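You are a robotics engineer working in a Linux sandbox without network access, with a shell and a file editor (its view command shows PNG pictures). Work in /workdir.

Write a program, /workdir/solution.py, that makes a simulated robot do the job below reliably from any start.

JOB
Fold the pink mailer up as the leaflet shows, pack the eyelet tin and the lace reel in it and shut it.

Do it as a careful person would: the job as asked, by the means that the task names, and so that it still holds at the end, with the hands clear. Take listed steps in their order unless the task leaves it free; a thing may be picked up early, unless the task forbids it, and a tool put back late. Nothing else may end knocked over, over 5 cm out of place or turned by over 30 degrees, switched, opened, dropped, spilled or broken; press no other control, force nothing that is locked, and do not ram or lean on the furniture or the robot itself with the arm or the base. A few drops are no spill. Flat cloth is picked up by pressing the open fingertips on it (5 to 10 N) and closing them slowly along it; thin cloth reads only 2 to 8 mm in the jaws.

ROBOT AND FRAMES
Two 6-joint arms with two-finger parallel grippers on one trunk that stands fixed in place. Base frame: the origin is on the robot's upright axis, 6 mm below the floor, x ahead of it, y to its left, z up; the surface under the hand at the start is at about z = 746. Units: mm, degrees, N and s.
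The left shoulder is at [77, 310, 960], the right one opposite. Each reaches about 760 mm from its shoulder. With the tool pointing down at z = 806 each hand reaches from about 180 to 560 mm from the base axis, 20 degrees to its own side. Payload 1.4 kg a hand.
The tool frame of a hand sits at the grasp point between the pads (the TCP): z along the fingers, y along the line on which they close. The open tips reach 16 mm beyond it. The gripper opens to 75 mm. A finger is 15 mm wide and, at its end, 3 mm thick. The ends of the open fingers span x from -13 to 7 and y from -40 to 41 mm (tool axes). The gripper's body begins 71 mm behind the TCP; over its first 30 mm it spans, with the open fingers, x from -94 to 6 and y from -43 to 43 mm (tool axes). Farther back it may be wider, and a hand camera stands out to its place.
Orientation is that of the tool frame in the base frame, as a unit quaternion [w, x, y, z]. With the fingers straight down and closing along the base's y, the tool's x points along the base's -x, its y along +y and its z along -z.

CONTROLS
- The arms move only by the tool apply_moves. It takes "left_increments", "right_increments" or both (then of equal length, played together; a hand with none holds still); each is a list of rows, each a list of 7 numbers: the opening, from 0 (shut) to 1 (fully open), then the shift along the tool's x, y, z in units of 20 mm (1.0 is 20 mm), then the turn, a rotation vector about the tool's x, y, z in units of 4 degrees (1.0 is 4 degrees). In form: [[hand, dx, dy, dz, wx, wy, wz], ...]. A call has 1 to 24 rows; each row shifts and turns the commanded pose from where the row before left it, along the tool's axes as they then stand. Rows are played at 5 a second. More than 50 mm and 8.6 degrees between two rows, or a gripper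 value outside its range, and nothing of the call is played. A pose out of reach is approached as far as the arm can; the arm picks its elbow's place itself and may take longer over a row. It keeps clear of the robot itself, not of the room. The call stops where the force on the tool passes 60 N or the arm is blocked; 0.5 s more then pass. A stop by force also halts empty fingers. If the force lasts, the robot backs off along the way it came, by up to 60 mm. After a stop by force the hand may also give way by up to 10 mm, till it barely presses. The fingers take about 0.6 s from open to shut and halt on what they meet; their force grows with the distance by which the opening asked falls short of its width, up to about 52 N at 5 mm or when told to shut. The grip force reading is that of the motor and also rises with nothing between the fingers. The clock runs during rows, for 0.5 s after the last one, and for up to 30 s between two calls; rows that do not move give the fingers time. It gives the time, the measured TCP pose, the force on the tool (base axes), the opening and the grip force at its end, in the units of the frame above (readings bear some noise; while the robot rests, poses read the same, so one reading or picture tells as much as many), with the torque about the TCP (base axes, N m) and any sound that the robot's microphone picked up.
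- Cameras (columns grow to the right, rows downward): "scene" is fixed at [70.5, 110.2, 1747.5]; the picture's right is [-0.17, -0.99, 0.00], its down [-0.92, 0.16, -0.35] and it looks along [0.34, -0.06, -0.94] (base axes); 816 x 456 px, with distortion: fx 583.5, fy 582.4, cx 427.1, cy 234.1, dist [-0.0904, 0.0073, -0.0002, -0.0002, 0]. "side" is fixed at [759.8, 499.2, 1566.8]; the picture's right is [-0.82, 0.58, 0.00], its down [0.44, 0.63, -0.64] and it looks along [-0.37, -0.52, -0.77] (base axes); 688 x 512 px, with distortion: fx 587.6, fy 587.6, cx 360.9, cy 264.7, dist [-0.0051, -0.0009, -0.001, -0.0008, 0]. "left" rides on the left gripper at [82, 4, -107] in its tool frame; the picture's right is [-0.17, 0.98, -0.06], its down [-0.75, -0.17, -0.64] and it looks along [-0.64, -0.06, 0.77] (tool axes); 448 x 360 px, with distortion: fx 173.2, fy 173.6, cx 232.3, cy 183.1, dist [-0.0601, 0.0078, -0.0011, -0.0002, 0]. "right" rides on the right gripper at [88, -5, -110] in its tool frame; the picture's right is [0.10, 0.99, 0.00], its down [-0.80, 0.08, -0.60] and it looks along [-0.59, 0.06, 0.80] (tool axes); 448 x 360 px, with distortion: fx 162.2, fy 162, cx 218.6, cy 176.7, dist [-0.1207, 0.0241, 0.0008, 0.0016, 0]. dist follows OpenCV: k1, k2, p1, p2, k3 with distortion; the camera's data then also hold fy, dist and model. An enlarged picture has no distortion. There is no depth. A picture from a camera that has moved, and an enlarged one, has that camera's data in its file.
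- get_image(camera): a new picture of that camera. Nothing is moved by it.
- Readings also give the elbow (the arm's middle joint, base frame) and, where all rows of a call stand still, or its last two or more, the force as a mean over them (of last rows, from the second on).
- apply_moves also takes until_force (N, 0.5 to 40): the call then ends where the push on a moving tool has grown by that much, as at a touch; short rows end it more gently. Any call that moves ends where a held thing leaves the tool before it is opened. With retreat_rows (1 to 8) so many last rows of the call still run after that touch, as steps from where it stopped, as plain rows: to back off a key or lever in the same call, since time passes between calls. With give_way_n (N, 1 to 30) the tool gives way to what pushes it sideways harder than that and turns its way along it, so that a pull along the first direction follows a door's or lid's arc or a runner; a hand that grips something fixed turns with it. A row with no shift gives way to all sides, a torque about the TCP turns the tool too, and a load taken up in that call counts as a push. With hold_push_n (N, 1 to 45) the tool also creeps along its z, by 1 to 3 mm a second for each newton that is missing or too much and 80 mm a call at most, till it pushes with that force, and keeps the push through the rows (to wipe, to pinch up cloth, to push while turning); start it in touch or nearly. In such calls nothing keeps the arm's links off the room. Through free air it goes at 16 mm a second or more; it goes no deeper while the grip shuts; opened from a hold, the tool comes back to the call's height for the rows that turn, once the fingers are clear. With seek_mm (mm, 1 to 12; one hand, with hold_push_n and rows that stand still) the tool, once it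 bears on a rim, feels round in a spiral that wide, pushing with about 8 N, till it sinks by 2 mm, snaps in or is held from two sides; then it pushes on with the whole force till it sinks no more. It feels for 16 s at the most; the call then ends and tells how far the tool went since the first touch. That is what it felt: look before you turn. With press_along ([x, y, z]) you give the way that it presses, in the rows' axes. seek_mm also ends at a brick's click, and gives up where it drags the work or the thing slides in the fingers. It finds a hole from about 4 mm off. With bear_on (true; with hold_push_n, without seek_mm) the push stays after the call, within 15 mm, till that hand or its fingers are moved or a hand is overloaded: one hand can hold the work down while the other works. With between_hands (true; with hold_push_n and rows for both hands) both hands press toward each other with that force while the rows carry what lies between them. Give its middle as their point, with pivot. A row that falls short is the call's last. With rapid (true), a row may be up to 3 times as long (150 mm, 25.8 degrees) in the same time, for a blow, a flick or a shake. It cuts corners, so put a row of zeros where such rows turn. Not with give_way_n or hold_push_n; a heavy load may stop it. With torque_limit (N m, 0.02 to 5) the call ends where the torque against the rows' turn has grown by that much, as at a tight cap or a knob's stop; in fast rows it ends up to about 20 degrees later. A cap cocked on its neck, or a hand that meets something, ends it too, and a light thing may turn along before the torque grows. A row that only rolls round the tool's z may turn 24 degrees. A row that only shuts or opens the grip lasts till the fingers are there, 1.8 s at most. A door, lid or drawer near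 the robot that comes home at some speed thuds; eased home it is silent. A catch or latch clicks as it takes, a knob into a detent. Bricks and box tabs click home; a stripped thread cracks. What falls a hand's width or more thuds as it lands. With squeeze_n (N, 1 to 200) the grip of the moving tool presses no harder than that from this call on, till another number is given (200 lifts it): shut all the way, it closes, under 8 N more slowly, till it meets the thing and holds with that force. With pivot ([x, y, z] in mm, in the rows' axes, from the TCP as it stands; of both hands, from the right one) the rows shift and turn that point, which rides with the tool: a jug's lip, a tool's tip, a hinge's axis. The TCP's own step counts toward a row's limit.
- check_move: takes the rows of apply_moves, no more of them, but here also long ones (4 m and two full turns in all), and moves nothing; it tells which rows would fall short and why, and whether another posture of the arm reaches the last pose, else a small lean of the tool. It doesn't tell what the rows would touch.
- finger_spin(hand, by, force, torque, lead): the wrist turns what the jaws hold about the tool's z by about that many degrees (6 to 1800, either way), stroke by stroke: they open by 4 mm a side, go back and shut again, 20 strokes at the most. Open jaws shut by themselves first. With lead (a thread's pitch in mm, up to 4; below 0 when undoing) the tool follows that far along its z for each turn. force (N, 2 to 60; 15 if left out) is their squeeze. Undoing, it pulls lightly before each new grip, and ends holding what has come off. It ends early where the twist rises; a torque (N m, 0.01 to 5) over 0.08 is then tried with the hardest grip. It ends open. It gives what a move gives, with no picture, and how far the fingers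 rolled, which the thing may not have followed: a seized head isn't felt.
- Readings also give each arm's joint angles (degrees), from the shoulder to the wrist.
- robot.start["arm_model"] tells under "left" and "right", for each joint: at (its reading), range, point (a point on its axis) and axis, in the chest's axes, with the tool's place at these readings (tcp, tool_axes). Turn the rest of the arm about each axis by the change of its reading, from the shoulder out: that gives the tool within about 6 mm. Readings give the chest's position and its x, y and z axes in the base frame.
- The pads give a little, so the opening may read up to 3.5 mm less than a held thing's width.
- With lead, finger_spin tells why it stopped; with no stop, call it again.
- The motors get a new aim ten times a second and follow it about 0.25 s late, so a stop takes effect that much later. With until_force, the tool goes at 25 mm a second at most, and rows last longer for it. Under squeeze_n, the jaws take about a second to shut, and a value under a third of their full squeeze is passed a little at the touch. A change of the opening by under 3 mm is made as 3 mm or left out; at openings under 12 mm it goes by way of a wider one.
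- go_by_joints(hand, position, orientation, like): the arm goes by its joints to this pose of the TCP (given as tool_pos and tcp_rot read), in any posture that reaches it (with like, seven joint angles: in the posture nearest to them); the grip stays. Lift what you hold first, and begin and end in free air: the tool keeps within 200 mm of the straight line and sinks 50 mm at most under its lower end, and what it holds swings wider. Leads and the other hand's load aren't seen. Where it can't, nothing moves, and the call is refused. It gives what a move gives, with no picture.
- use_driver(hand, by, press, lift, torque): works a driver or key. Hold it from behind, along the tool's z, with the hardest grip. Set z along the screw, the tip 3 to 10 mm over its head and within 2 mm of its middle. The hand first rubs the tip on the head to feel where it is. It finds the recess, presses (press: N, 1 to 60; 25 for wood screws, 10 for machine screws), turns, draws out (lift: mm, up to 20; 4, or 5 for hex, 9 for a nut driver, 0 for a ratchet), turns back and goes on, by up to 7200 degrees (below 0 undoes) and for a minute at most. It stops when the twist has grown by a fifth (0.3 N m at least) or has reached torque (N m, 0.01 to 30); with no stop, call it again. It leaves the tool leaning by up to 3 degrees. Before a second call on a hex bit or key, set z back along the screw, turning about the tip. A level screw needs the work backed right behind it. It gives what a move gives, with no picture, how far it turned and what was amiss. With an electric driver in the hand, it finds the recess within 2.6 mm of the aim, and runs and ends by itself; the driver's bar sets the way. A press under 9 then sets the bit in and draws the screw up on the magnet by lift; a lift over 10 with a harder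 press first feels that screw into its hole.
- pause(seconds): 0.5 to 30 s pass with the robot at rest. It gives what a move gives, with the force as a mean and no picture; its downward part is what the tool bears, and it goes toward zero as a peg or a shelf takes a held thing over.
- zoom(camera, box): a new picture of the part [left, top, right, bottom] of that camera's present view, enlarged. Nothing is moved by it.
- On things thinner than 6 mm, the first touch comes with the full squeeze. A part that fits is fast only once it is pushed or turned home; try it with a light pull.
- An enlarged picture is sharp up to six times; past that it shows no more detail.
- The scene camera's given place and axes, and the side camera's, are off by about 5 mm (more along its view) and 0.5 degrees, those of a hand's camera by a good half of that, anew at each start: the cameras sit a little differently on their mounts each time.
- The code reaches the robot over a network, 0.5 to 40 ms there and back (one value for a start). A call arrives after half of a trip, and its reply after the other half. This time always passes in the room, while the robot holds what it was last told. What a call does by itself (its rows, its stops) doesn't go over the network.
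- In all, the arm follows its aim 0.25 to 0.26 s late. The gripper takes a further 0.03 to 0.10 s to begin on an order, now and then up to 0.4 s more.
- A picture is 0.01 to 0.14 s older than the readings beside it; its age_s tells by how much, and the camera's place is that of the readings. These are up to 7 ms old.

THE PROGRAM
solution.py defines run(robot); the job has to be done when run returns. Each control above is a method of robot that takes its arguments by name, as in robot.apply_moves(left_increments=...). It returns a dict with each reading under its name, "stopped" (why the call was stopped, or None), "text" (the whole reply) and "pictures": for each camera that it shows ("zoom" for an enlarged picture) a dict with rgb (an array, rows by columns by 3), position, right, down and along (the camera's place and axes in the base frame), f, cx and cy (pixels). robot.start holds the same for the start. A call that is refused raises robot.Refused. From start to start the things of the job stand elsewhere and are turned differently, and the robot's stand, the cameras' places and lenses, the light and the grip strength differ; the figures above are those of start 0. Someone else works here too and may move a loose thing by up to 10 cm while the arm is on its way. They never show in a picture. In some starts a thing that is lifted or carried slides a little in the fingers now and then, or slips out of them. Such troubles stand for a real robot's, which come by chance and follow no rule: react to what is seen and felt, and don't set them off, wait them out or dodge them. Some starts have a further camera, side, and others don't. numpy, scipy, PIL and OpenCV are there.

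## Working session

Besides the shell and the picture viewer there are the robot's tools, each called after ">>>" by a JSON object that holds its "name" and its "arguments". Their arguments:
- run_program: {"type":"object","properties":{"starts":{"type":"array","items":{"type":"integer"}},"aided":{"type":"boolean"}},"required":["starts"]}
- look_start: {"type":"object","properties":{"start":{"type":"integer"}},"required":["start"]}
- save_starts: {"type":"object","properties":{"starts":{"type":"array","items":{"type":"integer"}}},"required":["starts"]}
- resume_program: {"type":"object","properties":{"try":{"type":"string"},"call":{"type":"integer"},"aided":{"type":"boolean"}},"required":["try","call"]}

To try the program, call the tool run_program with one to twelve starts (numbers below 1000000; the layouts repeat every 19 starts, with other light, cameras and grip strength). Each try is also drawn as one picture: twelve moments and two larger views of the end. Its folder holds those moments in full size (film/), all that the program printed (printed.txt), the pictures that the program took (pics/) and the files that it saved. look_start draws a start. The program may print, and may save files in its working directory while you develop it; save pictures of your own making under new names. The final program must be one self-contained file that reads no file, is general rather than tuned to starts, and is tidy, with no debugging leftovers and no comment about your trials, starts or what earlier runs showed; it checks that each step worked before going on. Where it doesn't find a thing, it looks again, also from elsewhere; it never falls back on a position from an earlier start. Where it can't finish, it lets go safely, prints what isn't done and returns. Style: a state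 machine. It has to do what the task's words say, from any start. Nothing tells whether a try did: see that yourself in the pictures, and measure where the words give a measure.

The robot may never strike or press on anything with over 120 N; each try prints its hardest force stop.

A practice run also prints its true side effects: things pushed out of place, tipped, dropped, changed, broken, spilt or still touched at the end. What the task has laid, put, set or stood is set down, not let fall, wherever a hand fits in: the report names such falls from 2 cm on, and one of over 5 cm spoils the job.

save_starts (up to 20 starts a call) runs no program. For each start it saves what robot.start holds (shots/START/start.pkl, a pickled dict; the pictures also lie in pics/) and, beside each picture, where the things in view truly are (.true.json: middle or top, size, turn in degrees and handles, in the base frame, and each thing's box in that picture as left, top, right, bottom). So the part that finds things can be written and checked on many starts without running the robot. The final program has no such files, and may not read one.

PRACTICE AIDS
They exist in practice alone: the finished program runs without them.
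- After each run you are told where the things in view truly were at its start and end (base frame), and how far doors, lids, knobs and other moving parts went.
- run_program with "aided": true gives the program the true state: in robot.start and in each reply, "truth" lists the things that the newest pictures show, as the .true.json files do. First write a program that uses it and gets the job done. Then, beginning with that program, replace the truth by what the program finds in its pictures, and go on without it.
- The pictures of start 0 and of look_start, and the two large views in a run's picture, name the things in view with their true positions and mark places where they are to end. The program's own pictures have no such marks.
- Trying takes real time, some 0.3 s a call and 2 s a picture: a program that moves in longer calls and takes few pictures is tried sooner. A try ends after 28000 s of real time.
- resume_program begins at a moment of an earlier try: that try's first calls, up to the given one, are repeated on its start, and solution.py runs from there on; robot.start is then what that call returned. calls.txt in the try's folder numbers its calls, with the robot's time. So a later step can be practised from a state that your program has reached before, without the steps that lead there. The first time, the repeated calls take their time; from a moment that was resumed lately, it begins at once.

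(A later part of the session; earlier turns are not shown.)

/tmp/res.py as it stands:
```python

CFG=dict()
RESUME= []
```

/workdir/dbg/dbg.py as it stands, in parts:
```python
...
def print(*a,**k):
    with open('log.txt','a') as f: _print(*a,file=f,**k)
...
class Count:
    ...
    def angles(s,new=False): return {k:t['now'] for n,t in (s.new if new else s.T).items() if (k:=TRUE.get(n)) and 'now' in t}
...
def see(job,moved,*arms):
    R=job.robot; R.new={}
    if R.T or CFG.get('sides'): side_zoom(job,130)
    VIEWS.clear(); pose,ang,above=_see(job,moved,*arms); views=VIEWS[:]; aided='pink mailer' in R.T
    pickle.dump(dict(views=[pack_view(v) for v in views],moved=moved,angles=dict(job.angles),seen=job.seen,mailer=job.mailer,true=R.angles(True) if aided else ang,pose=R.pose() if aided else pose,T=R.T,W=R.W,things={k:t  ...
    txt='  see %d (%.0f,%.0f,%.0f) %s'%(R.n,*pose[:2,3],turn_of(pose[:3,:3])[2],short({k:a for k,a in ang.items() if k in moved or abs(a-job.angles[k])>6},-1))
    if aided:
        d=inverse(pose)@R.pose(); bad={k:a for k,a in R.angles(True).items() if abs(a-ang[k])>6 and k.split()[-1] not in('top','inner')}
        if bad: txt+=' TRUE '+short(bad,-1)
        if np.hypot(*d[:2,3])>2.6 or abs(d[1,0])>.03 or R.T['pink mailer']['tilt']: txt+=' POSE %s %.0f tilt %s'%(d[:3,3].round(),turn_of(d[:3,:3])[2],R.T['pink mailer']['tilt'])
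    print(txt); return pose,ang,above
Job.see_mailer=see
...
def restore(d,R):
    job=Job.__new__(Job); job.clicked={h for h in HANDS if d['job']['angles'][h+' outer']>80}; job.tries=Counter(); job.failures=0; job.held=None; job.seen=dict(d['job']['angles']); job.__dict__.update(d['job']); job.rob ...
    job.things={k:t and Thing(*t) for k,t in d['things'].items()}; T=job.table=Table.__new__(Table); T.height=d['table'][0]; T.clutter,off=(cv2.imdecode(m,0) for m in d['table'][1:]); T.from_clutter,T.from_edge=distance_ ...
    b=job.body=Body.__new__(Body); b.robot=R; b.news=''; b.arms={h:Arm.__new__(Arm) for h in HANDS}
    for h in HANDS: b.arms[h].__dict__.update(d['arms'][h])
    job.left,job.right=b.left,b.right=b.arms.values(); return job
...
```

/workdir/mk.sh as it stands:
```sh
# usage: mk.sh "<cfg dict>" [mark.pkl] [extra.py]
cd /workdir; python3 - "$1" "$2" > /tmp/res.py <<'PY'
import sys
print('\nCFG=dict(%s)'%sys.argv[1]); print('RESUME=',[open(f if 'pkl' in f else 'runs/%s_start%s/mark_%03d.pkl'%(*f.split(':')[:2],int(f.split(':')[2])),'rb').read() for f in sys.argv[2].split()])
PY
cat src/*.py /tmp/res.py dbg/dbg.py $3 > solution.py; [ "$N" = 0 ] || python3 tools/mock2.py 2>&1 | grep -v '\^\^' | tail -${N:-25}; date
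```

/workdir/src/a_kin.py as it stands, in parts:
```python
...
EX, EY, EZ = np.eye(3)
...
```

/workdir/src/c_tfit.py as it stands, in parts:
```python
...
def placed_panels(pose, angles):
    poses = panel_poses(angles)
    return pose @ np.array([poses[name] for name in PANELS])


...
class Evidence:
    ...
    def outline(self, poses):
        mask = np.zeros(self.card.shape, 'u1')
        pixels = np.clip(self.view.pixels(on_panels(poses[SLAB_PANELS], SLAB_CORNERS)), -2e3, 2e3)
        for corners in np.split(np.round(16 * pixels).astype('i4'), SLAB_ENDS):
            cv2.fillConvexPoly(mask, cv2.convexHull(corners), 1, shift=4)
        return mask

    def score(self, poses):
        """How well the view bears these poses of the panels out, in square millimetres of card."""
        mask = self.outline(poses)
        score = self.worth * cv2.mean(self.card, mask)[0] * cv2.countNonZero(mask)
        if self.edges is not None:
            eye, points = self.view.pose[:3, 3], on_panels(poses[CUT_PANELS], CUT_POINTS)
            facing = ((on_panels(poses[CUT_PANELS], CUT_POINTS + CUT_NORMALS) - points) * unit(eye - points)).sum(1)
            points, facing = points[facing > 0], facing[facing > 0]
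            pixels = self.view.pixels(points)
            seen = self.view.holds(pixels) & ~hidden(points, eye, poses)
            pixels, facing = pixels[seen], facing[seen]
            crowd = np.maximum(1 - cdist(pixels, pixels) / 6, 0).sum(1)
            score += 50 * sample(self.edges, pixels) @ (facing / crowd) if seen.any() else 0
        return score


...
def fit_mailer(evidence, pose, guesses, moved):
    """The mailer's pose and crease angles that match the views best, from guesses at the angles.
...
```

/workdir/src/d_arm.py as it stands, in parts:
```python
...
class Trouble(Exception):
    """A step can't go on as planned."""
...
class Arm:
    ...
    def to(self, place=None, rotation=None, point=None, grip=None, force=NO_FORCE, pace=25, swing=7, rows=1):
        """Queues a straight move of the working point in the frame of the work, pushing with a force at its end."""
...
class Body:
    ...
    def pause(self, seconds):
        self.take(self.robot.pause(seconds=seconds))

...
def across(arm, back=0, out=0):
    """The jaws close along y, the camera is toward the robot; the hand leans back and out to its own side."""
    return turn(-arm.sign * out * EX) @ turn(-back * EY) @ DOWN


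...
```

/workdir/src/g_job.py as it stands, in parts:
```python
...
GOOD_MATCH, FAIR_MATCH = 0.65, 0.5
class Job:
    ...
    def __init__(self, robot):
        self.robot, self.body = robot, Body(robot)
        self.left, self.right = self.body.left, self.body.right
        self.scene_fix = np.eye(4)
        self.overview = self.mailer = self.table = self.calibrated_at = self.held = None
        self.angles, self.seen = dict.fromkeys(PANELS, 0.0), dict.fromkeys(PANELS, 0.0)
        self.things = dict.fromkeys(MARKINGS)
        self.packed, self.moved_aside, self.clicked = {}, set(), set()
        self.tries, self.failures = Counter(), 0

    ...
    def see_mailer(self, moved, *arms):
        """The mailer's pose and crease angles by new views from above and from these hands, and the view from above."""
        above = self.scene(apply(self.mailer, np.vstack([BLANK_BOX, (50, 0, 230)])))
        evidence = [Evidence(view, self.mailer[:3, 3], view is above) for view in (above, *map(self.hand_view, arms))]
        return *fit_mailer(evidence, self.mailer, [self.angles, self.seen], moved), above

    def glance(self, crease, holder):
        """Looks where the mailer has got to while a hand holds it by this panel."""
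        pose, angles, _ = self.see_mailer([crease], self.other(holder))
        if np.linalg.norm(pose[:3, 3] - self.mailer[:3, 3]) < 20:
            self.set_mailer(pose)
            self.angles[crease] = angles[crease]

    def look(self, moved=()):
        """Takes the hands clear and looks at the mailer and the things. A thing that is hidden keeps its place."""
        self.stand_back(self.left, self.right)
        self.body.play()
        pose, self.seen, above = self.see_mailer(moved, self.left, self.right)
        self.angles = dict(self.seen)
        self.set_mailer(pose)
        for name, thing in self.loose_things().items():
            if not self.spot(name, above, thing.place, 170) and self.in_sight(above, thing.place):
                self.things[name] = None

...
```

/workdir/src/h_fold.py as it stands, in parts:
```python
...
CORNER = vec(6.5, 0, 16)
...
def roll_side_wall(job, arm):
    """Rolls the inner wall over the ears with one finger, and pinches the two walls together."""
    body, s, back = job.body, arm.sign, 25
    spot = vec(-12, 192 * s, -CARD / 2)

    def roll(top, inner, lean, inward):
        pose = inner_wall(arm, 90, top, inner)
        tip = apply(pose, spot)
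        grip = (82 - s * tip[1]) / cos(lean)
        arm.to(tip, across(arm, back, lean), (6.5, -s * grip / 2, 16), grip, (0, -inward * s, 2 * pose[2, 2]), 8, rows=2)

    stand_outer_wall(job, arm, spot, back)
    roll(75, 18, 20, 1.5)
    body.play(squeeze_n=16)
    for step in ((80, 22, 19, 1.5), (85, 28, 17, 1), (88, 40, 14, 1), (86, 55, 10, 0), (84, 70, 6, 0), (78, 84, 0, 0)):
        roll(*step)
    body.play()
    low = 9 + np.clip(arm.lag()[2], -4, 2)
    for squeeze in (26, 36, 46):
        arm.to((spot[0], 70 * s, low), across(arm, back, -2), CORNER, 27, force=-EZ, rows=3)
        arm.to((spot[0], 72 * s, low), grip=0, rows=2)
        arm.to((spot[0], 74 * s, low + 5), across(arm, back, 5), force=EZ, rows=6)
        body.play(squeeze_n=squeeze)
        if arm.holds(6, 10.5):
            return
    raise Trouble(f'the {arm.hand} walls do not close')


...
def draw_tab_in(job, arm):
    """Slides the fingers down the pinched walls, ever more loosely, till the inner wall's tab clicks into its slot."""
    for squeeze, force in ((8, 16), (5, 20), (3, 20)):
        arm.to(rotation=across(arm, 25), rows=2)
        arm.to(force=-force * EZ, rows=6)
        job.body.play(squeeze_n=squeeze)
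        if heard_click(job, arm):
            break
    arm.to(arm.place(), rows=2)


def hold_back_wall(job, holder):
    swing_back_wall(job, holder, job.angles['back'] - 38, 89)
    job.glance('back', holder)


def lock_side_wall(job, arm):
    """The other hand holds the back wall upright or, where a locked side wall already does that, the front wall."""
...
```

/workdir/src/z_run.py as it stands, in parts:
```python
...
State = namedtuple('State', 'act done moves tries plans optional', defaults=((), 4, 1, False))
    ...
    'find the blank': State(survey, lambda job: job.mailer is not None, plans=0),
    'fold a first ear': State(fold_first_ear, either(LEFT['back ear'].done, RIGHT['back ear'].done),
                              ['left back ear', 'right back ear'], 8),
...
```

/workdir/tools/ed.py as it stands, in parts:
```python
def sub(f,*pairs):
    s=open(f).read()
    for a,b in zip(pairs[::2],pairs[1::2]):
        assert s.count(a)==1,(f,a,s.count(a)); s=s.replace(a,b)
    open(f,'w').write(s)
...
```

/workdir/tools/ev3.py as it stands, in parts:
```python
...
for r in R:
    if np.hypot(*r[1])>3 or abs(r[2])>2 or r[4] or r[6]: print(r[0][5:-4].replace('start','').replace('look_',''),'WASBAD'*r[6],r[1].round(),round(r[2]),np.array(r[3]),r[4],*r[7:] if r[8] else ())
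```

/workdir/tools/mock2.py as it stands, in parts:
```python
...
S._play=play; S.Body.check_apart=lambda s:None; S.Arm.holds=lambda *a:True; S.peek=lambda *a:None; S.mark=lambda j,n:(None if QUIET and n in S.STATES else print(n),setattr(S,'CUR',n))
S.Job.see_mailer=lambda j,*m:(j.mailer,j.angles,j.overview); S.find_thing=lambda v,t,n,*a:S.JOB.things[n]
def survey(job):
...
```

```bash
cd /workdir && sed -i "s/'WASBAD'\*r\[6\]/'WASBAD'*int(r[6])/; s/or r\[4\] or r\[6\]:/or r[4] or r[6] or r[3][0]<.7 or r[3][1]>.05:/" tools/ev3.py; STEP=4 python3 tools/ev3.py runs/088_start* runs/089* runs/090* | sed "s/'//g"
```

```text
91 err pct [0.81 1.79 2.49] q [[0.44 0.65 0.97 0.99 0.99]
 [0.   0.   0.   0.08 1.03]
 [0.82 0.85 0.92 0.97 0.99]] t 3.160859765587272
088_1/347  [-0. -1.] 0 [0.44 0.01 0.82] {}
088_12/096  [ 1. -0.] -1 [0.98 0.09 0.99 0.96] {}
088_12/148  [1. 0.] 0 [0.98 0.2  0.94 0.84] {}
088_12/199  [ 1. -1.] -1 [0.97 0.13 0.95 0.92] {}
088_12/250  [ 1. -1.] 1 [0.62 1.03 0.83] {right outer: (28, 10), lid: (-10, 0)}
088_12/261 WASBAD [143. -27.] 139 [0.85 0.92 0.7  0.3 ] {left outer: (62, 88), front: (43, 81), lid: (-10, 0)} 0 51
088_13/306  [0. 0.] 0 [0.57 0.   0.89] {}
088_13/317 WASBAD [ 88. -31.] 141 [ 0.73  0.35  0.44 -0.17] {left outer: (68, 88)} 0 44
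088_13/366  [-1. -1.] 1 [0.96 0.   0.89 0.92] {left outer: (91, 49)}
088_13/390  [-1. -0.] 1 [0.96 0.   0.89 0.92] {left outer: (91, 49)}
088_13/414  [-1. -0.] 1 [0.96 0.   0.89 0.92] {left outer: (91, 49)}
088_4/105  [ 1. -1.] 0 [0.99 0.07 0.95 0.95] {}
088_4/327 WASBAD [-1. -0.] 0 [0.98 0.   0.88 0.88] {} 43 44
088_4/362 WASBAD [-1. -0.] 0 [0.64 0.   0.89] {back: (46, 65), lid: (24, 0)}
088_4/381 WASBAD [-0.  0.] 1 [0.67 0.   0.88] {back: (40, 58), lid: (24, 0)}
088_4/542  [-1. -2.] 1 [0.8  0.   0.87 0.62] {right wing: (28, 15)}
088_5/096  [-1. -1.] -1 [0.99 0.01 0.96 0.94] {right front ear: (-12, 1), left front ear: (-16, 0)}
088_5/233  [-0. -1.] -1 [0.98 0.06 0.9  0.94] {}
088_5/295  [-0. -1.] 0 [0.49 0.01 0.91] {}
088_6/207  [-1. -0.] 0 [0.95 0.   0.96 0.89] {right back ear: (111, 102)}
088_6/353 WASBAD [-1.  0.] 0 [0.96 0.   0.89 0.95] {left back ear: (92, 82), flap: (-16, 0)} 46 47
088_7/112  [0. 0.] 0 [0.98 0.06 0.94 0.94] {}
088_7/295 WASBAD [0. 2.] 0 [0.97 0.11 0.91 0.96] {} 46 47
089_7/328 WASBAD [0. 1.] 0 [0.98 0.04 0.91 0.89] {} 14 15
090_4/377 WASBAD [-0.  0.] 1 [0.98 0.   0.89 0.87] {} 42 44
```

```bash
cd /workdir && python3 - <<'E'
exec(open('tools/ed.py').read())
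sub('src/c_tfit.py','''    def score(self, poses):
        """How well''','''    def fill(self, poses):
        """How surely there is card all over the outline of these panels, from -1 to 1."""
        return cv2.mean(self.card, self.outline(poses))[0]

    def score(self, poses):
        """How well''')
sub('src/g_job.py',
'''        """The mailer's pose and crease angles by new views from above and from these hands, and the view from above."""''',
'''        """Gives the mailer's pose, its crease angles and their match by new views, and the one from above."""''',
"""        return *fit_mailer(evidence, self.mailer, [self.angles, self.seen], moved), above
""","""        pose, angles = fit_mailer(evidence, self.mailer, [self.angles, self.seen], moved)
        return pose, angles, np.mean([view.fill(placed_panels(pose, angles)) for view in evidence]), above
""","pose, angles, _ = self.see_mailer","pose, angles, *_ = self.see_mailer","pose, self.seen, above = self","pose, self.seen, self.match, above = self",
"self.tries, self.failures = Counter(), 0","self.tries, self.failures, self.match = Counter(), 0, 1")
sub('src/z_run.py',"""    'fold a first ear':""","""    'make out how the mailer lies': State(lambda job: job.body.pause(2), lambda job: job.match > GOOD_MATCH,
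                                          ['base', 'front', 'back', 'lid', 'left outer', 'right outer'], 3, 0),
    'fold a first ear':""")
sub('src/h_fold.py',"""    job.glance('back', holder)
""","""    job.glance('back', holder)
    if job.angles['back'] < 74:
        raise Trouble('the back wall has not come upright')
""","(84, 70, 6, 0), (78, 84, 0, 0)","(84, 70, 7, 0), (78, 84, 4, 0)","across(arm, back, -2), CORNER, 27","across(arm, back, 2), CORNER, 27","across(arm, back, 5), force=EZ","across(arm, back, 6), force=EZ",
"arm.to(rotation=across(arm, 25), rows=2)","arm.to(rotation=across(arm, 25, 1), rows=2)")
sub('dbg/dbg.py',"pose,ang,above=_see","pose,ang,match,above=_see","print(txt); return pose,ang,above","print(txt+' MATCH %.2f'%match*int(match<.8 and len(arms)>1)); return pose,ang,match,above","job.held=None;","job.held=None; job.match=1;")
E
N=8 sh mk.sh "trace=['ear','outer wall'],stop=['lock'],cams=('side',),zoom=(130,(0,0,40)),fine=dict(lift_side_wall=6,fold_front_ear=5)"
```

```text
    _perform(job,name,*a)
  File "/workdir/solution.py", line 2230, in perform
    job.look(moves)
  File "/workdir/solution.py", line 2344, in look
    _look(job,*a); R=job.robot; old=R.__dict__.get('things',{})
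  File "/workdir/solution.py", line 973, in look
    pose, self.seen, self.match, above = self.see_mailer(moved, self.left, self.right)
ValueError: not enough values to unpack (expected 4, got 3)
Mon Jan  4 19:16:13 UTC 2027
```

```bash
cd /workdir && sed -i 's/(j.mailer,j.angles,j.overview)/(j.mailer,j.angles,1,j.overview)/' tools/mock2.py && Q=1 N=30 sh mk.sh "trace=['ear','outer wall'],stop=['lock'],cams=('side',),zoom=(130,(0,0,40)),fine=dict(lift_side_wall=6,fold_front_ear=5)" | grep -v fine | cut -c1-170
```

```text
move the eyelet tin aside
  choose set_aside left h-23 l30 w42 a10 to [610. 230.] -7 m=10 0s
  choose fold_first_ear (('right', (40, 65), 0, 0), 0) m=10 0s
  choose best_spot (340,-70,10) m=7 3s
shift the mailer
  choose shift_mailer ('right', 0) m=10 0s
  choose best_spot (340,-50,0) m=10 0s
shift the mailer
  choose shift_mailer ('left', 0) m=10 0s
  choose best_spot (400,-90,0) m=5 5s
shift the mailer
  choose shift_mailer ('right', 0) m=10 0s
mock time 394
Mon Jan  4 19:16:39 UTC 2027
```

>>> {"name": "run_program", "arguments": {"starts": [2,4,7,12,17], "aided": true}}

```text
start 2: the program ran to its end; ended at 587 s after 382 calls; force stops 0; side effects: none; picture: runs/091_start2/film.png
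truly, at the start (base frame, mm): pink mailer middle [381.0, -137.0, 743.0], turned -97.0 degrees; eyelet tin middle [517.0, 48.0, 750.0], turned 59.0 degrees; pink mailer inside top [385.0, -138.0, 744.0], turned -97.0 degrees; lace reel middle [427.0, -336.0, 750.0], turned 111.0 degrees; spacer strip middle [449.0, 363.0, 754.0], turned -25.0 degrees; spacer strip middle [452.0, 398.0, 754.0], turned -11.0 degrees; spacer strip middle [433.0, 302.0, 752.0], turned -11.0 degrees; pink mailer right front ear middle [293.0, -224.0, 743.0], turned to -0.0 degrees (shut 90.0, open 0.0); board rest middle [473.0, 397.0, 747.0], turned -44.0 degrees; pink mailer right outer wall middle [369.0, -245.0, 743.0], turned to -0.0 degrees (shut 90.0, open 0.0); pink mailer right wall top middle [365.0, -279.0, 743.0], turned to -0.0 degrees (shut 90.0, open 0.0); pink mailer right inner wall middle [361.0, -312.0, 743.0], turned to -0.0 degrees (shut 90.0, open 0.0); spacer strip middle [471.0, 493.0, 749.0], turned -11.0 degrees; pink mailer front wall middle [303.0, -128.0, 743.0], turned to 0.0 degrees (shut 90.0, open 0.0); book page middle [427.0, 209.0, 754.0], turned -101.0 degrees; pink mailer right back ear middle [448.0, -242.0, 743.0], turned to 0.0 degrees (shut 90.0, open 0.0)
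truly, at the end (base frame, mm): pink mailer middle [399.0, -74.0, 743.0], turned -90.0 degrees; eyelet tin middle [603.0, -297.0, 750.0], turned 0.0 degrees; pink mailer inside top [403.0, -74.0, 744.0], turned -90.0 degrees; lace reel middle [493.0, -337.0, 750.0], turned 114.0 degrees; book page middle [427.0, 209.0, 754.0], turned -101.0 degrees; board rest middle [473.0, 200.0, 746.0], turned -101.0 degrees; pink mailer right inner wall middle [400.0, -250.0, 746.0], turned to 1.3 degrees (shut 90.0, open 0.0); pink mailer left inner wall middle [399.0, 32.0, 824.0], turned to 26.1 degrees (shut 90.0, open 0.0); pink mailer left wall top middle [399.0, 43.0, 793.0], turned to 35.9 degrees (shut 90.0, open 0.0); book page middle [519.0, 190.0, 754.0], turned -101.0 degrees; pink mailer right wall top middle [400.0, -217.0, 744.0], turned to 1.3 degrees (shut 90.0, open 0.0); spacer strip middle [433.0, 302.0, 752.0], turned -11.0 degrees; pink mailer right outer wall middle [400.0, -183.0, 743.0], turned to 0.8 degrees (shut 90.0, open 0.0); pink mailer left outer wall middle [399.0, 24.0, 767.0], turned to 50.3 degrees (shut 90.0, open 0.0); pink mailer right back ear middle [458.0, -149.0, 778.0], turned to 88.6 degrees (shut 90.0, open 0.0); pink mailer right lid wing middle [533.0, -163.0, 810.0], turned to 0.0 degrees (shut 90.0, open 0.0)
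truly, parts that move: pink mailer right front ear turns from 90 (shut) to 0 (open) degrees: -0 at the start, -27.6 to 172 on the way, 99.4 at the end; pink mailer right outer wall turns from 90 (shut) to 0 (open) degrees: -0 at the start, -0 to 5 on the way, 0.8 at the end; pink mailer right wall top turns from 90 (shut) to 0 (open) degrees: -0 at the start, -0 to 1.8 on the way, 1.3 at the end; pink mailer right inner wall turns from 90 (shut) to 0 (open) degrees: -0 at the start, -0 to 1.5 on the way, 1.3 at the end; pink mailer front wall turns from 90 (shut) to 0 (open) degrees: 0 at the start, 0 to 146.3 on the way, 91.6 at the end; pink mailer right back ear turns from 90 (shut) to 0 (open) degrees: 0 at the start, 0 to 172 on the way, 88.6 at the end; pink mailer left inner wall turns from 90 (shut) to 0 (open) degrees: -0 at the start, -0 to 50.5 on the way, 26.1 at the end; pink mailer left wall top turns from 90 (shut) to 0 (open) degrees: -0 at the start, -0 to 64.6 on the way, 35.9 at the end

start 4: the program ran to its end; ended at 629 s after 396 calls; force stops 0; side effects: none; picture: runs/091_start4/film.png
truly, at the start (base frame, mm): pink mailer middle [436.0, -11.0, 743.0], turned -81.0 degrees; eyelet tin middle [687.0, 296.0, 750.0], turned -120.0 degrees; pink mailer inside top [440.0, -11.0, 745.0], turned -81.0 degrees; lace reel middle [616.0, -177.0, 751.0], turned -180.0 degrees; spacer strip middle [440.0, 521.0, 754.0], turned -3.0 degrees; spacer strip middle [437.0, 474.0, 744.0], turned -3.0 degrees; spacer strip middle [443.0, 569.0, 754.0], turned -3.0 degrees; yellow baby t-shirt middle [452.0, -408.0, 763.0], its own corners (two of the hem, then the upper outer ends) [[387.0, -483.0, 743.0], [438.0, -472.0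, 763.0], [541.0, -493.0, 745.0], [421.0, -313.0, 743.0]], the middle of its top edge [537.0, -442.0, 750.0], 26% lying open; board rest middle [422.0, 603.0, 747.0], turned 20.0 degrees; book page middle [461.0, 335.0, 755.0], turned -114.0 degrees; spacer strip middle [446.0, 617.0, 753.0], turned -4.0 degrees; spacer strip middle [448.0, 665.0, 751.0], turned -4.0 degrees; board rest middle [502.0, 316.0, 746.0], turned -114.0 degrees; book page middle [543.0, 298.0, 755.0], turned -114.0 degrees; thumb nut middle [582.0, 389.0, 748.0], turned 45.0 degrees; book back board middle [587.0, 561.0, 765.0], turned -93.0 degrees
truly, at the end (base frame, mm): pink mailer middle [393.0, -26.0, 743.0], turned -96.0 degrees; eyelet tin middle [687.0, 296.0, 750.0], turned -120.0 degrees; pink mailer inside top [397.0, -26.0, 745.0], turned -96.0 degrees; lace reel middle [549.0, -223.0, 751.0], turned -179.0 degrees; pink mailer left inner wall middle [404.0, 84.0, 826.0], turned to 17.4 degrees (shut 90.0, open 0.0); pink mailer left wall top middle [405.0, 91.0, 794.0], turned to 36.4 degrees (shut 90.0, open 0.0); pink mailer right inner wall middle [376.0, -201.0, 745.0], turned to 1.2 degrees (shut 90.0, open 0.0); pink mailer right wall top middle [379.0, -168.0, 744.0], turned to 1.2 degrees (shut 90.0, open 0.0); book page middle [461.0, 335.0, 755.0], turned -114.0 degrees; pink mailer right lid wing middle [515.0, -128.0, 813.0], turned to 0.1 degrees (shut 90.0, open 0.0); board rest middle [502.0, 316.0, 746.0], turned -114.0 degrees; pink mailer left outer wall middle [403.0, 71.0, 767.0], turned to 50.1 degrees (shut 90.0, open 0.0); book page middle [543.0, 298.0, 755.0], turned -114.0 degrees; yellow baby t-shirt middle [452.0, -408.0, 763.0], its own corners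 (two of the hem, then the upper outer ends) [[387.0, -483.0, 743.0], [438.0, -472.0, 763.0], [541.0, -493.0, 745.0], [421.0, -313.0, 743.0]], the middle of its top edge [537.0, -442.0, 750.0], 26% lying open; pink mailer right back ear middle [443.0, -106.0, 778.0], turned to 89.6 degrees (shut 90.0, open 0.0); pink mailer right outer wall middle [383.0, -135.0, 743.0], turned to 0.4 degrees (shut 90.0, open 0.0)
truly, parts that move: pink mailer left inner wall turns from 90 (shut) to 0 (open) degrees: -0 at the start, -0 to 35.7 on the way, 17.4 at the end; pink mailer right inner wall turns from 90 (shut) to 0 (open) degrees: -0 at the start, -0 to 1.6 on the way, 1.2 at the end; pink mailer left wall top turns from 90 (shut) to 0 (open) degrees: -0 at the start, -0 to 65.9 on the way, 36.4 at the end; pink mailer left outer wall turns from 90 (shut) to 0 (open) degrees: -0 at the start, -0 to 90.9 on the way, 50.1 at the end; pink mailer left back ear turns from 90 (shut) to 0 (open) degrees: 0 at the start, 0 to 172 on the way, 90.7 at the end; pink mailer left front ear turns from 90 (shut) to 0 (open) degrees: -0 at the start, -21.8 to 172 on the way, 102.2 at the end; pink mailer left lid wing turns from 90 (shut) to 0 (open) degrees: 0 at the start, 0 to 0.2 on the way, 0.2 at the end; pink mailer back wall turns from 90 (shut) to 0 (open) degrees: -0 at the start, -0 to 86.4 on the way, 40.4 at the end

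start 7: the program ran to its end; ended at 674 s after 381 calls; force stops 0; side effects: none; picture: runs/091_start7/film.png
truly, at the start (base frame, mm): pink mailer middle [268.0, -76.0, 735.0], turned -128.0 degrees; eyelet tin middle [466.0, 153.0, 742.0], turned 123.0 degrees; pink mailer inside top [271.0, -79.0, 736.0], turned -128.0 degrees; lace reel middle [230.0, -335.0, 742.0], turned -101.0 degrees; spacer strip middle [310.0, 422.0, 745.0], turned -16.0 degrees; spacer strip middle [294.0, 454.0, 745.0], turned -15.0 degrees; board rest middle [309.0, 465.0, 738.0], turned -8.0 degrees; book back board middle [452.0, 444.0, 756.0], turned -98.0 degrees; spacer strip middle [295.0, 385.0, 745.0], turned -11.0 degrees; spacer strip middle [315.0, 531.0, 745.0], turned 7.0 degrees; thumb nut middle [437.0, 349.0, 739.0], turned 22.0 degrees; spacer strip middle [323.0, 560.0, 745.0], turned -8.0 degrees; book page middle [387.0, 262.0, 747.0], turned -98.0 degrees; board rest middle [340.0, 269.0, 738.0], turned -98.0 degrees; book page middle [294.0, 276.0, 747.0], turned -98.0 degrees; pink mailer right back ear middle [269.0, -200.0, 735.0], turned to 0.0 degrees (shut 90.0, open 0.0)
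truly, at the end (base frame, mm): pink mailer middle [419.0, -47.0, 735.0], turned -92.0 degrees; eyelet tin middle [517.0, 166.0, 742.0], turned 164.0 degrees; pink mailer inside top [423.0, -48.0, 736.0], turned -92.0 degrees; lace reel middle [230.0, -335.0, 742.0], turned -101.0 degrees; pink mailer right inner wall middle [412.0, -223.0, 737.0], turned to 0.9 degrees (shut 90.0, open 0.0); book page middle [387.0, 262.0, 747.0], turned -98.0 degrees; pink mailer left inner wall middle [423.0, 61.0, 817.0], turned to 21.3 degrees (shut 90.0, open 0.0); pink mailer left wall top middle [424.0, 70.0, 785.0], turned to 36.1 degrees (shut 90.0, open 0.0); pink mailer right wall top middle [413.0, -190.0, 736.0], turned to 1.2 degrees (shut 90.0, open 0.0); thumb nut middle [516.0, 239.0, 739.0], turned 58.0 degrees; board rest middle [340.0, 269.0, 738.0], turned -98.0 degrees; pink mailer right outer wall middle [415.0, -156.0, 735.0], turned to 0.7 degrees (shut 90.0, open 0.0); pink mailer left outer wall middle [423.0, 50.0, 758.0], turned to 50.7 degrees (shut 90.0, open 0.0); pink mailer right back ear middle [472.0, -125.0, 770.0], turned to 88.8 degrees (shut 90.0, open 0.0); book page middle [294.0, 276.0, 747.0], turned -98.0 degrees; pink mailer right front ear middle [386.0, -117.0, 765.0], turned to 100.8 degrees (shut 90.0, open 0.0)
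truly, parts that move: pink mailer right back ear turns from 90 (shut) to 0 (open) degrees: 0 at the start, 0 to 172 on the way, 88.8 at the end; pink mailer left inner wall turns from 90 (shut) to 0 (open) degrees: -0 at the start, -0 to 42.4 on the way, 21.3 at the end; pink mailer left wall top turns from 90 (shut) to 0 (open) degrees: -0 at the start, -0 to 64.8 on the way, 36.1 at the end; pink mailer left outer wall turns from 90 (shut) to 0 (open) degrees: -0 at the start, -0 to 90.9 on the way, 50.7 at the end; pink mailer left back ear turns from 90 (shut) to 0 (open) degrees: 0 at the start, 0 to 172 on the way, 90.8 at the end; pink mailer left front ear turns from 90 (shut) to 0 (open) degrees: -0 at the start, -25.1 to 172 on the way, 102.2 at the end; pink mailer left lid wing turns from 90 (shut) to 0 (open) degrees: 0 at the start, 0 to 0.5 on the way, 0.4 at the end; pink mailer back wall turns from 90 (shut) to 0 (open) degrees: -0 at the start, -0 to 81.5 on the way, 41.8 at the end

start 12: the program ran to its end; ended at 534 s after 327 calls; force stops 0; side effects: none; picture: runs/091_start12/film.png
truly, at the start (base frame, mm): pink mailer middle [338.0, -62.0, 732.0], turned -134.0 degrees; eyelet tin middle [591.0, 62.0, 738.0], turned 179.0 degrees; pink mailer inside top [341.0, -65.0, 733.0], turned -134.0 degrees; lace reel middle [296.0, -293.0, 740.0], turned -140.0 degrees; spacer strip middle [371.0, 462.0, 739.0], turned 16.0 degrees; spacer strip middle [399.0, 409.0, 739.0], turned -16.0 degrees; spacer strip middle [423.0, 499.0, 743.0], turned -15.0 degrees; board rest middle [416.0, 516.0, 736.0], turned 18.0 degrees; yellow baby t-shirt middle [229.0, -506.0, 752.0], its own corners (two of the hem, then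 the upper outer ends) [[151.0, -567.0, 732.0], [203.0, -566.0, 752.0], [300.0, -607.0, 733.0], [217.0, -407.0, 731.0]], the middle of its top edge [306.0, -556.0, 738.0], 26% lying open; spacer strip middle [387.0, 364.0, 732.0], turned -15.0 degrees; spacer strip middle [406.0, 566.0, 743.0], turned -47.0 degrees; book page middle [379.0, 266.0, 744.0], turned -105.0 degrees; book back board middle [551.0, 417.0, 753.0], turned -105.0 degrees; board rest middle [421.0, 255.0, 735.0], turned -105.0 degrees; book page middle [462.0, 244.0, 744.0], turned -105.0 degrees; thumb nut middle [569.0, 314.0, 736.0], turned 46.0 degrees
truly, at the end (base frame, mm): pink mailer middle [386.0, -18.0, 732.0], turned -88.0 degrees; eyelet tin middle [610.0, 151.0, 738.0], turned 164.0 degrees; pink mailer inside top [390.0, -18.0, 733.0], turned -88.0 degrees; lace reel middle [296.0, -293.0, 740.0], turned -140.0 degrees; book page middle [462.0, 244.0, 744.0], turned -105.0 degrees; pink mailer right inner wall middle [392.0, -192.0, 752.0], turned to 1.0 degrees (shut 90.0, open 0.0); board rest middle [421.0, 255.0, 735.0], turned -105.0 degrees; book page middle [379.0, 266.0, 744.0], turned -105.0 degrees; pink mailer left inner wall middle [383.0, 90.0, 812.0], turned to 1.4 degrees (shut 90.0, open 0.0); pink mailer right wall top middle [391.0, -160.0, 744.0], turned to 0.9 degrees (shut 90.0, open 0.0); pink mailer left wall top middle [383.0, 100.0, 781.0], turned to 56.9 degrees (shut 90.0, open 0.0); pink mailer right outer wall middle [390.0, -126.0, 738.0], turned to 11.1 degrees (shut 90.0, open 0.0); pink mailer left outer wall middle [383.0, 81.0, 755.0], turned to 48.5 degrees (shut 90.0, open 0.0); spacer strip middle [387.0, 364.0, 732.0], turned -15.0 degrees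; thumb nut middle [552.0, 201.0, 736.0], turned 52.0 degrees; pink mailer right back ear middle [447.0, -91.0, 767.0], turned to 90.1 degrees (shut 90.0, open 0.0)
truly, parts that move: pink mailer right inner wall turns from 90 (shut) to 0 (open) degrees: -0 at the start, -0 to 1.3 on the way, 1 at the end; pink mailer right lid wing turns from 90 (shut) to 0 (open) degrees: 0 at the start, 0 to 0.1 on the way, 0.1 at the end; pink mailer right back ear turns from 90 (shut) to 0 (open) degrees: 0 at the start, 0 to 172 on the way, 90.1 at the end; pink mailer left inner wall turns from 90 (shut) to 0 (open) degrees: -0 at the start, -0.2 to 11.4 on the way, 1.4 at the end; pink mailer left wall top turns from 90 (shut) to 0 (open) degrees: -0 at the start, -0.3 to 98.5 on the way, 56.9 at the end; pink mailer left outer wall turns from 90 (shut) to 0 (open) degrees: -0 at the start, -1.3 to 90.9 on the way, 48.5 at the end; pink mailer left back ear turns from 90 (shut) to 0 (open) degrees: 0 at the start, 0 to 172 on the way, 101.9 at the end; pink mailer left front ear turns from 90 (shut) to 0 (open) degrees: -0 at the start, -18.3 to 172 on the way, 97.2 at the end

start 17: the program ran to its end; ended at 644 s after 435 calls; force stops 0; side effects: none; picture: runs/091_start17/film.png
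truly, at the start (base frame, mm): pink mailer middle [390.0, 85.0, 742.0], turned -95.0 degrees; eyelet tin middle [589.0, 230.0, 749.0], turned 172.0 degrees; pink mailer inside top [394.0, 85.0, 743.0], turned -95.0 degrees; lace reel middle [491.0, -199.0, 750.0], turned -46.0 degrees; yellow baby t-shirt middle [426.0, -413.0, 762.0], its own corners (two of the hem, then the upper outer ends) [[362.0, -489.0, 742.0], [412.0, -477.0, 762.0], [516.0, -497.0, 743.0], [393.0, -319.0, 741.0]], the middle of its top edge [511.0, -447.0, 749.0], 26% lying open; spacer strip middle [402.0, 521.0, 753.0], turned -3.0 degrees; spacer strip middle [400.0, 478.0, 747.0], turned -1.0 degrees; spacer strip middle [404.0, 564.0, 753.0], turned -3.0 degrees; book page middle [373.0, 369.0, 754.0], turned -80.0 degrees; spacer strip middle [406.0, 606.0, 753.0], turned -3.0 degrees; board rest middle [409.0, 585.0, 746.0], turned 15.0 degrees; board rest middle [420.0, 376.0, 746.0], turned -80.0 degrees; spacer strip middle [408.0, 649.0, 753.0], turned -3.0 degrees; book page middle [467.0, 384.0, 754.0], turned -80.0 degrees; pink mailer left inner wall middle [406.0, 260.0, 742.0], turned to -0.0 degrees (shut 90.0, open 0.0); pink mailer left wall top middle [403.0, 227.0, 742.0], turned to -0.0 degrees (shut 90.0, open 0.0)
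truly, at the end (base frame, mm): pink mailer middle [406.0, -62.0, 742.0], turned -91.0 degrees; eyelet tin middle [589.0, 230.0, 749.0], turned 172.0 degrees; pink mailer inside top [410.0, -62.0, 743.0], turned -91.0 degrees; lace reel middle [496.0, -287.0, 750.0], turned -54.0 degrees; pink mailer right inner wall middle [401.0, -237.0, 745.0], turned to 1.3 degrees (shut 90.0, open 0.0); pink mailer left inner wall middle [409.0, 44.0, 823.0], turned to 1.4 degrees (shut 90.0, open 0.0); pink mailer left wall top middle [409.0, 55.0, 792.0], turned to 57.7 degrees (shut 90.0, open 0.0); pink mailer right wall top middle [402.0, -204.0, 743.0], turned to 1.2 degrees (shut 90.0, open 0.0); yellow baby t-shirt middle [426.0, -413.0, 762.0], its own corners (two of the hem, then the upper outer ends) [[362.0, -489.0, 742.0], [412.0, -477.0, 762.0], [516.0, -497.0, 743.0], [393.0, -319.0, 741.0]], the middle of its top edge [511.0, -447.0, 749.0], 26% lying open; pink mailer right outer wall middle [403.0, -171.0, 742.0], turned to 0.8 degrees (shut 90.0, open 0.0); pink mailer right lid wing middle [535.0, -154.0, 812.0], turned to 0.3 degrees (shut 90.0, open 0.0); pink mailer left outer wall middle [408.0, 36.0, 765.0], turned to 50.1 degrees (shut 90.0, open 0.0); pink mailer right back ear middle [461.0, -138.0, 777.0], turned to 90.2 degrees (shut 90.0, open 0.0); pink mailer right front ear middle [374.0, -132.0, 772.0], turned to 100.9 degrees (shut 90.0, open 0.0); pink mailer left back ear middle [465.0, 11.0, 777.0], turned to 90.8 degrees (shut 90.0, open 0.0); pink mailer left lid wing middle [539.0, 24.0, 812.0], turned to 0.1 degrees (shut 90.0, open 0.0)
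truly, parts that move: pink mailer left inner wall turns from 90 (shut) to 0 (open) degrees: -0 at the start, -0 to 10.5 on the way, 1.4 at the end; pink mailer left wall top turns from 90 (shut) to 0 (open) degrees: -0 at the start, -0 to 99.5 on the way, 57.7 at the end; pink mailer left front ear turns from 90 (shut) to 0 (open) degrees: -0 at the start, -27.9 to 172 on the way, 102.3 at the end; pink mailer left outer wall turns from 90 (shut) to 0 (open) degrees: -0 at the start, -0 to 91 on the way, 50.1 at the end; pink mailer left back ear turns from 90 (shut) to 0 (open) degrees: 0 at the start, 0 to 172 on the way, 90.8 at the end; pink mailer left lid wing turns from 90 (shut) to 0 (open) degrees: 0 at the start, 0 to 0.1 on the way, 0.1 at the end; pink mailer back wall turns from 90 (shut) to 0 (open) degrees: -0 at the start, -0.1 to 85.7 on the way, 40.6 at the end; pink mailer lid turns from 90 (shut) to 0 (open) degrees: -0 at the start, -0.3 to 0.5 on the way, 0.4 at the end
```

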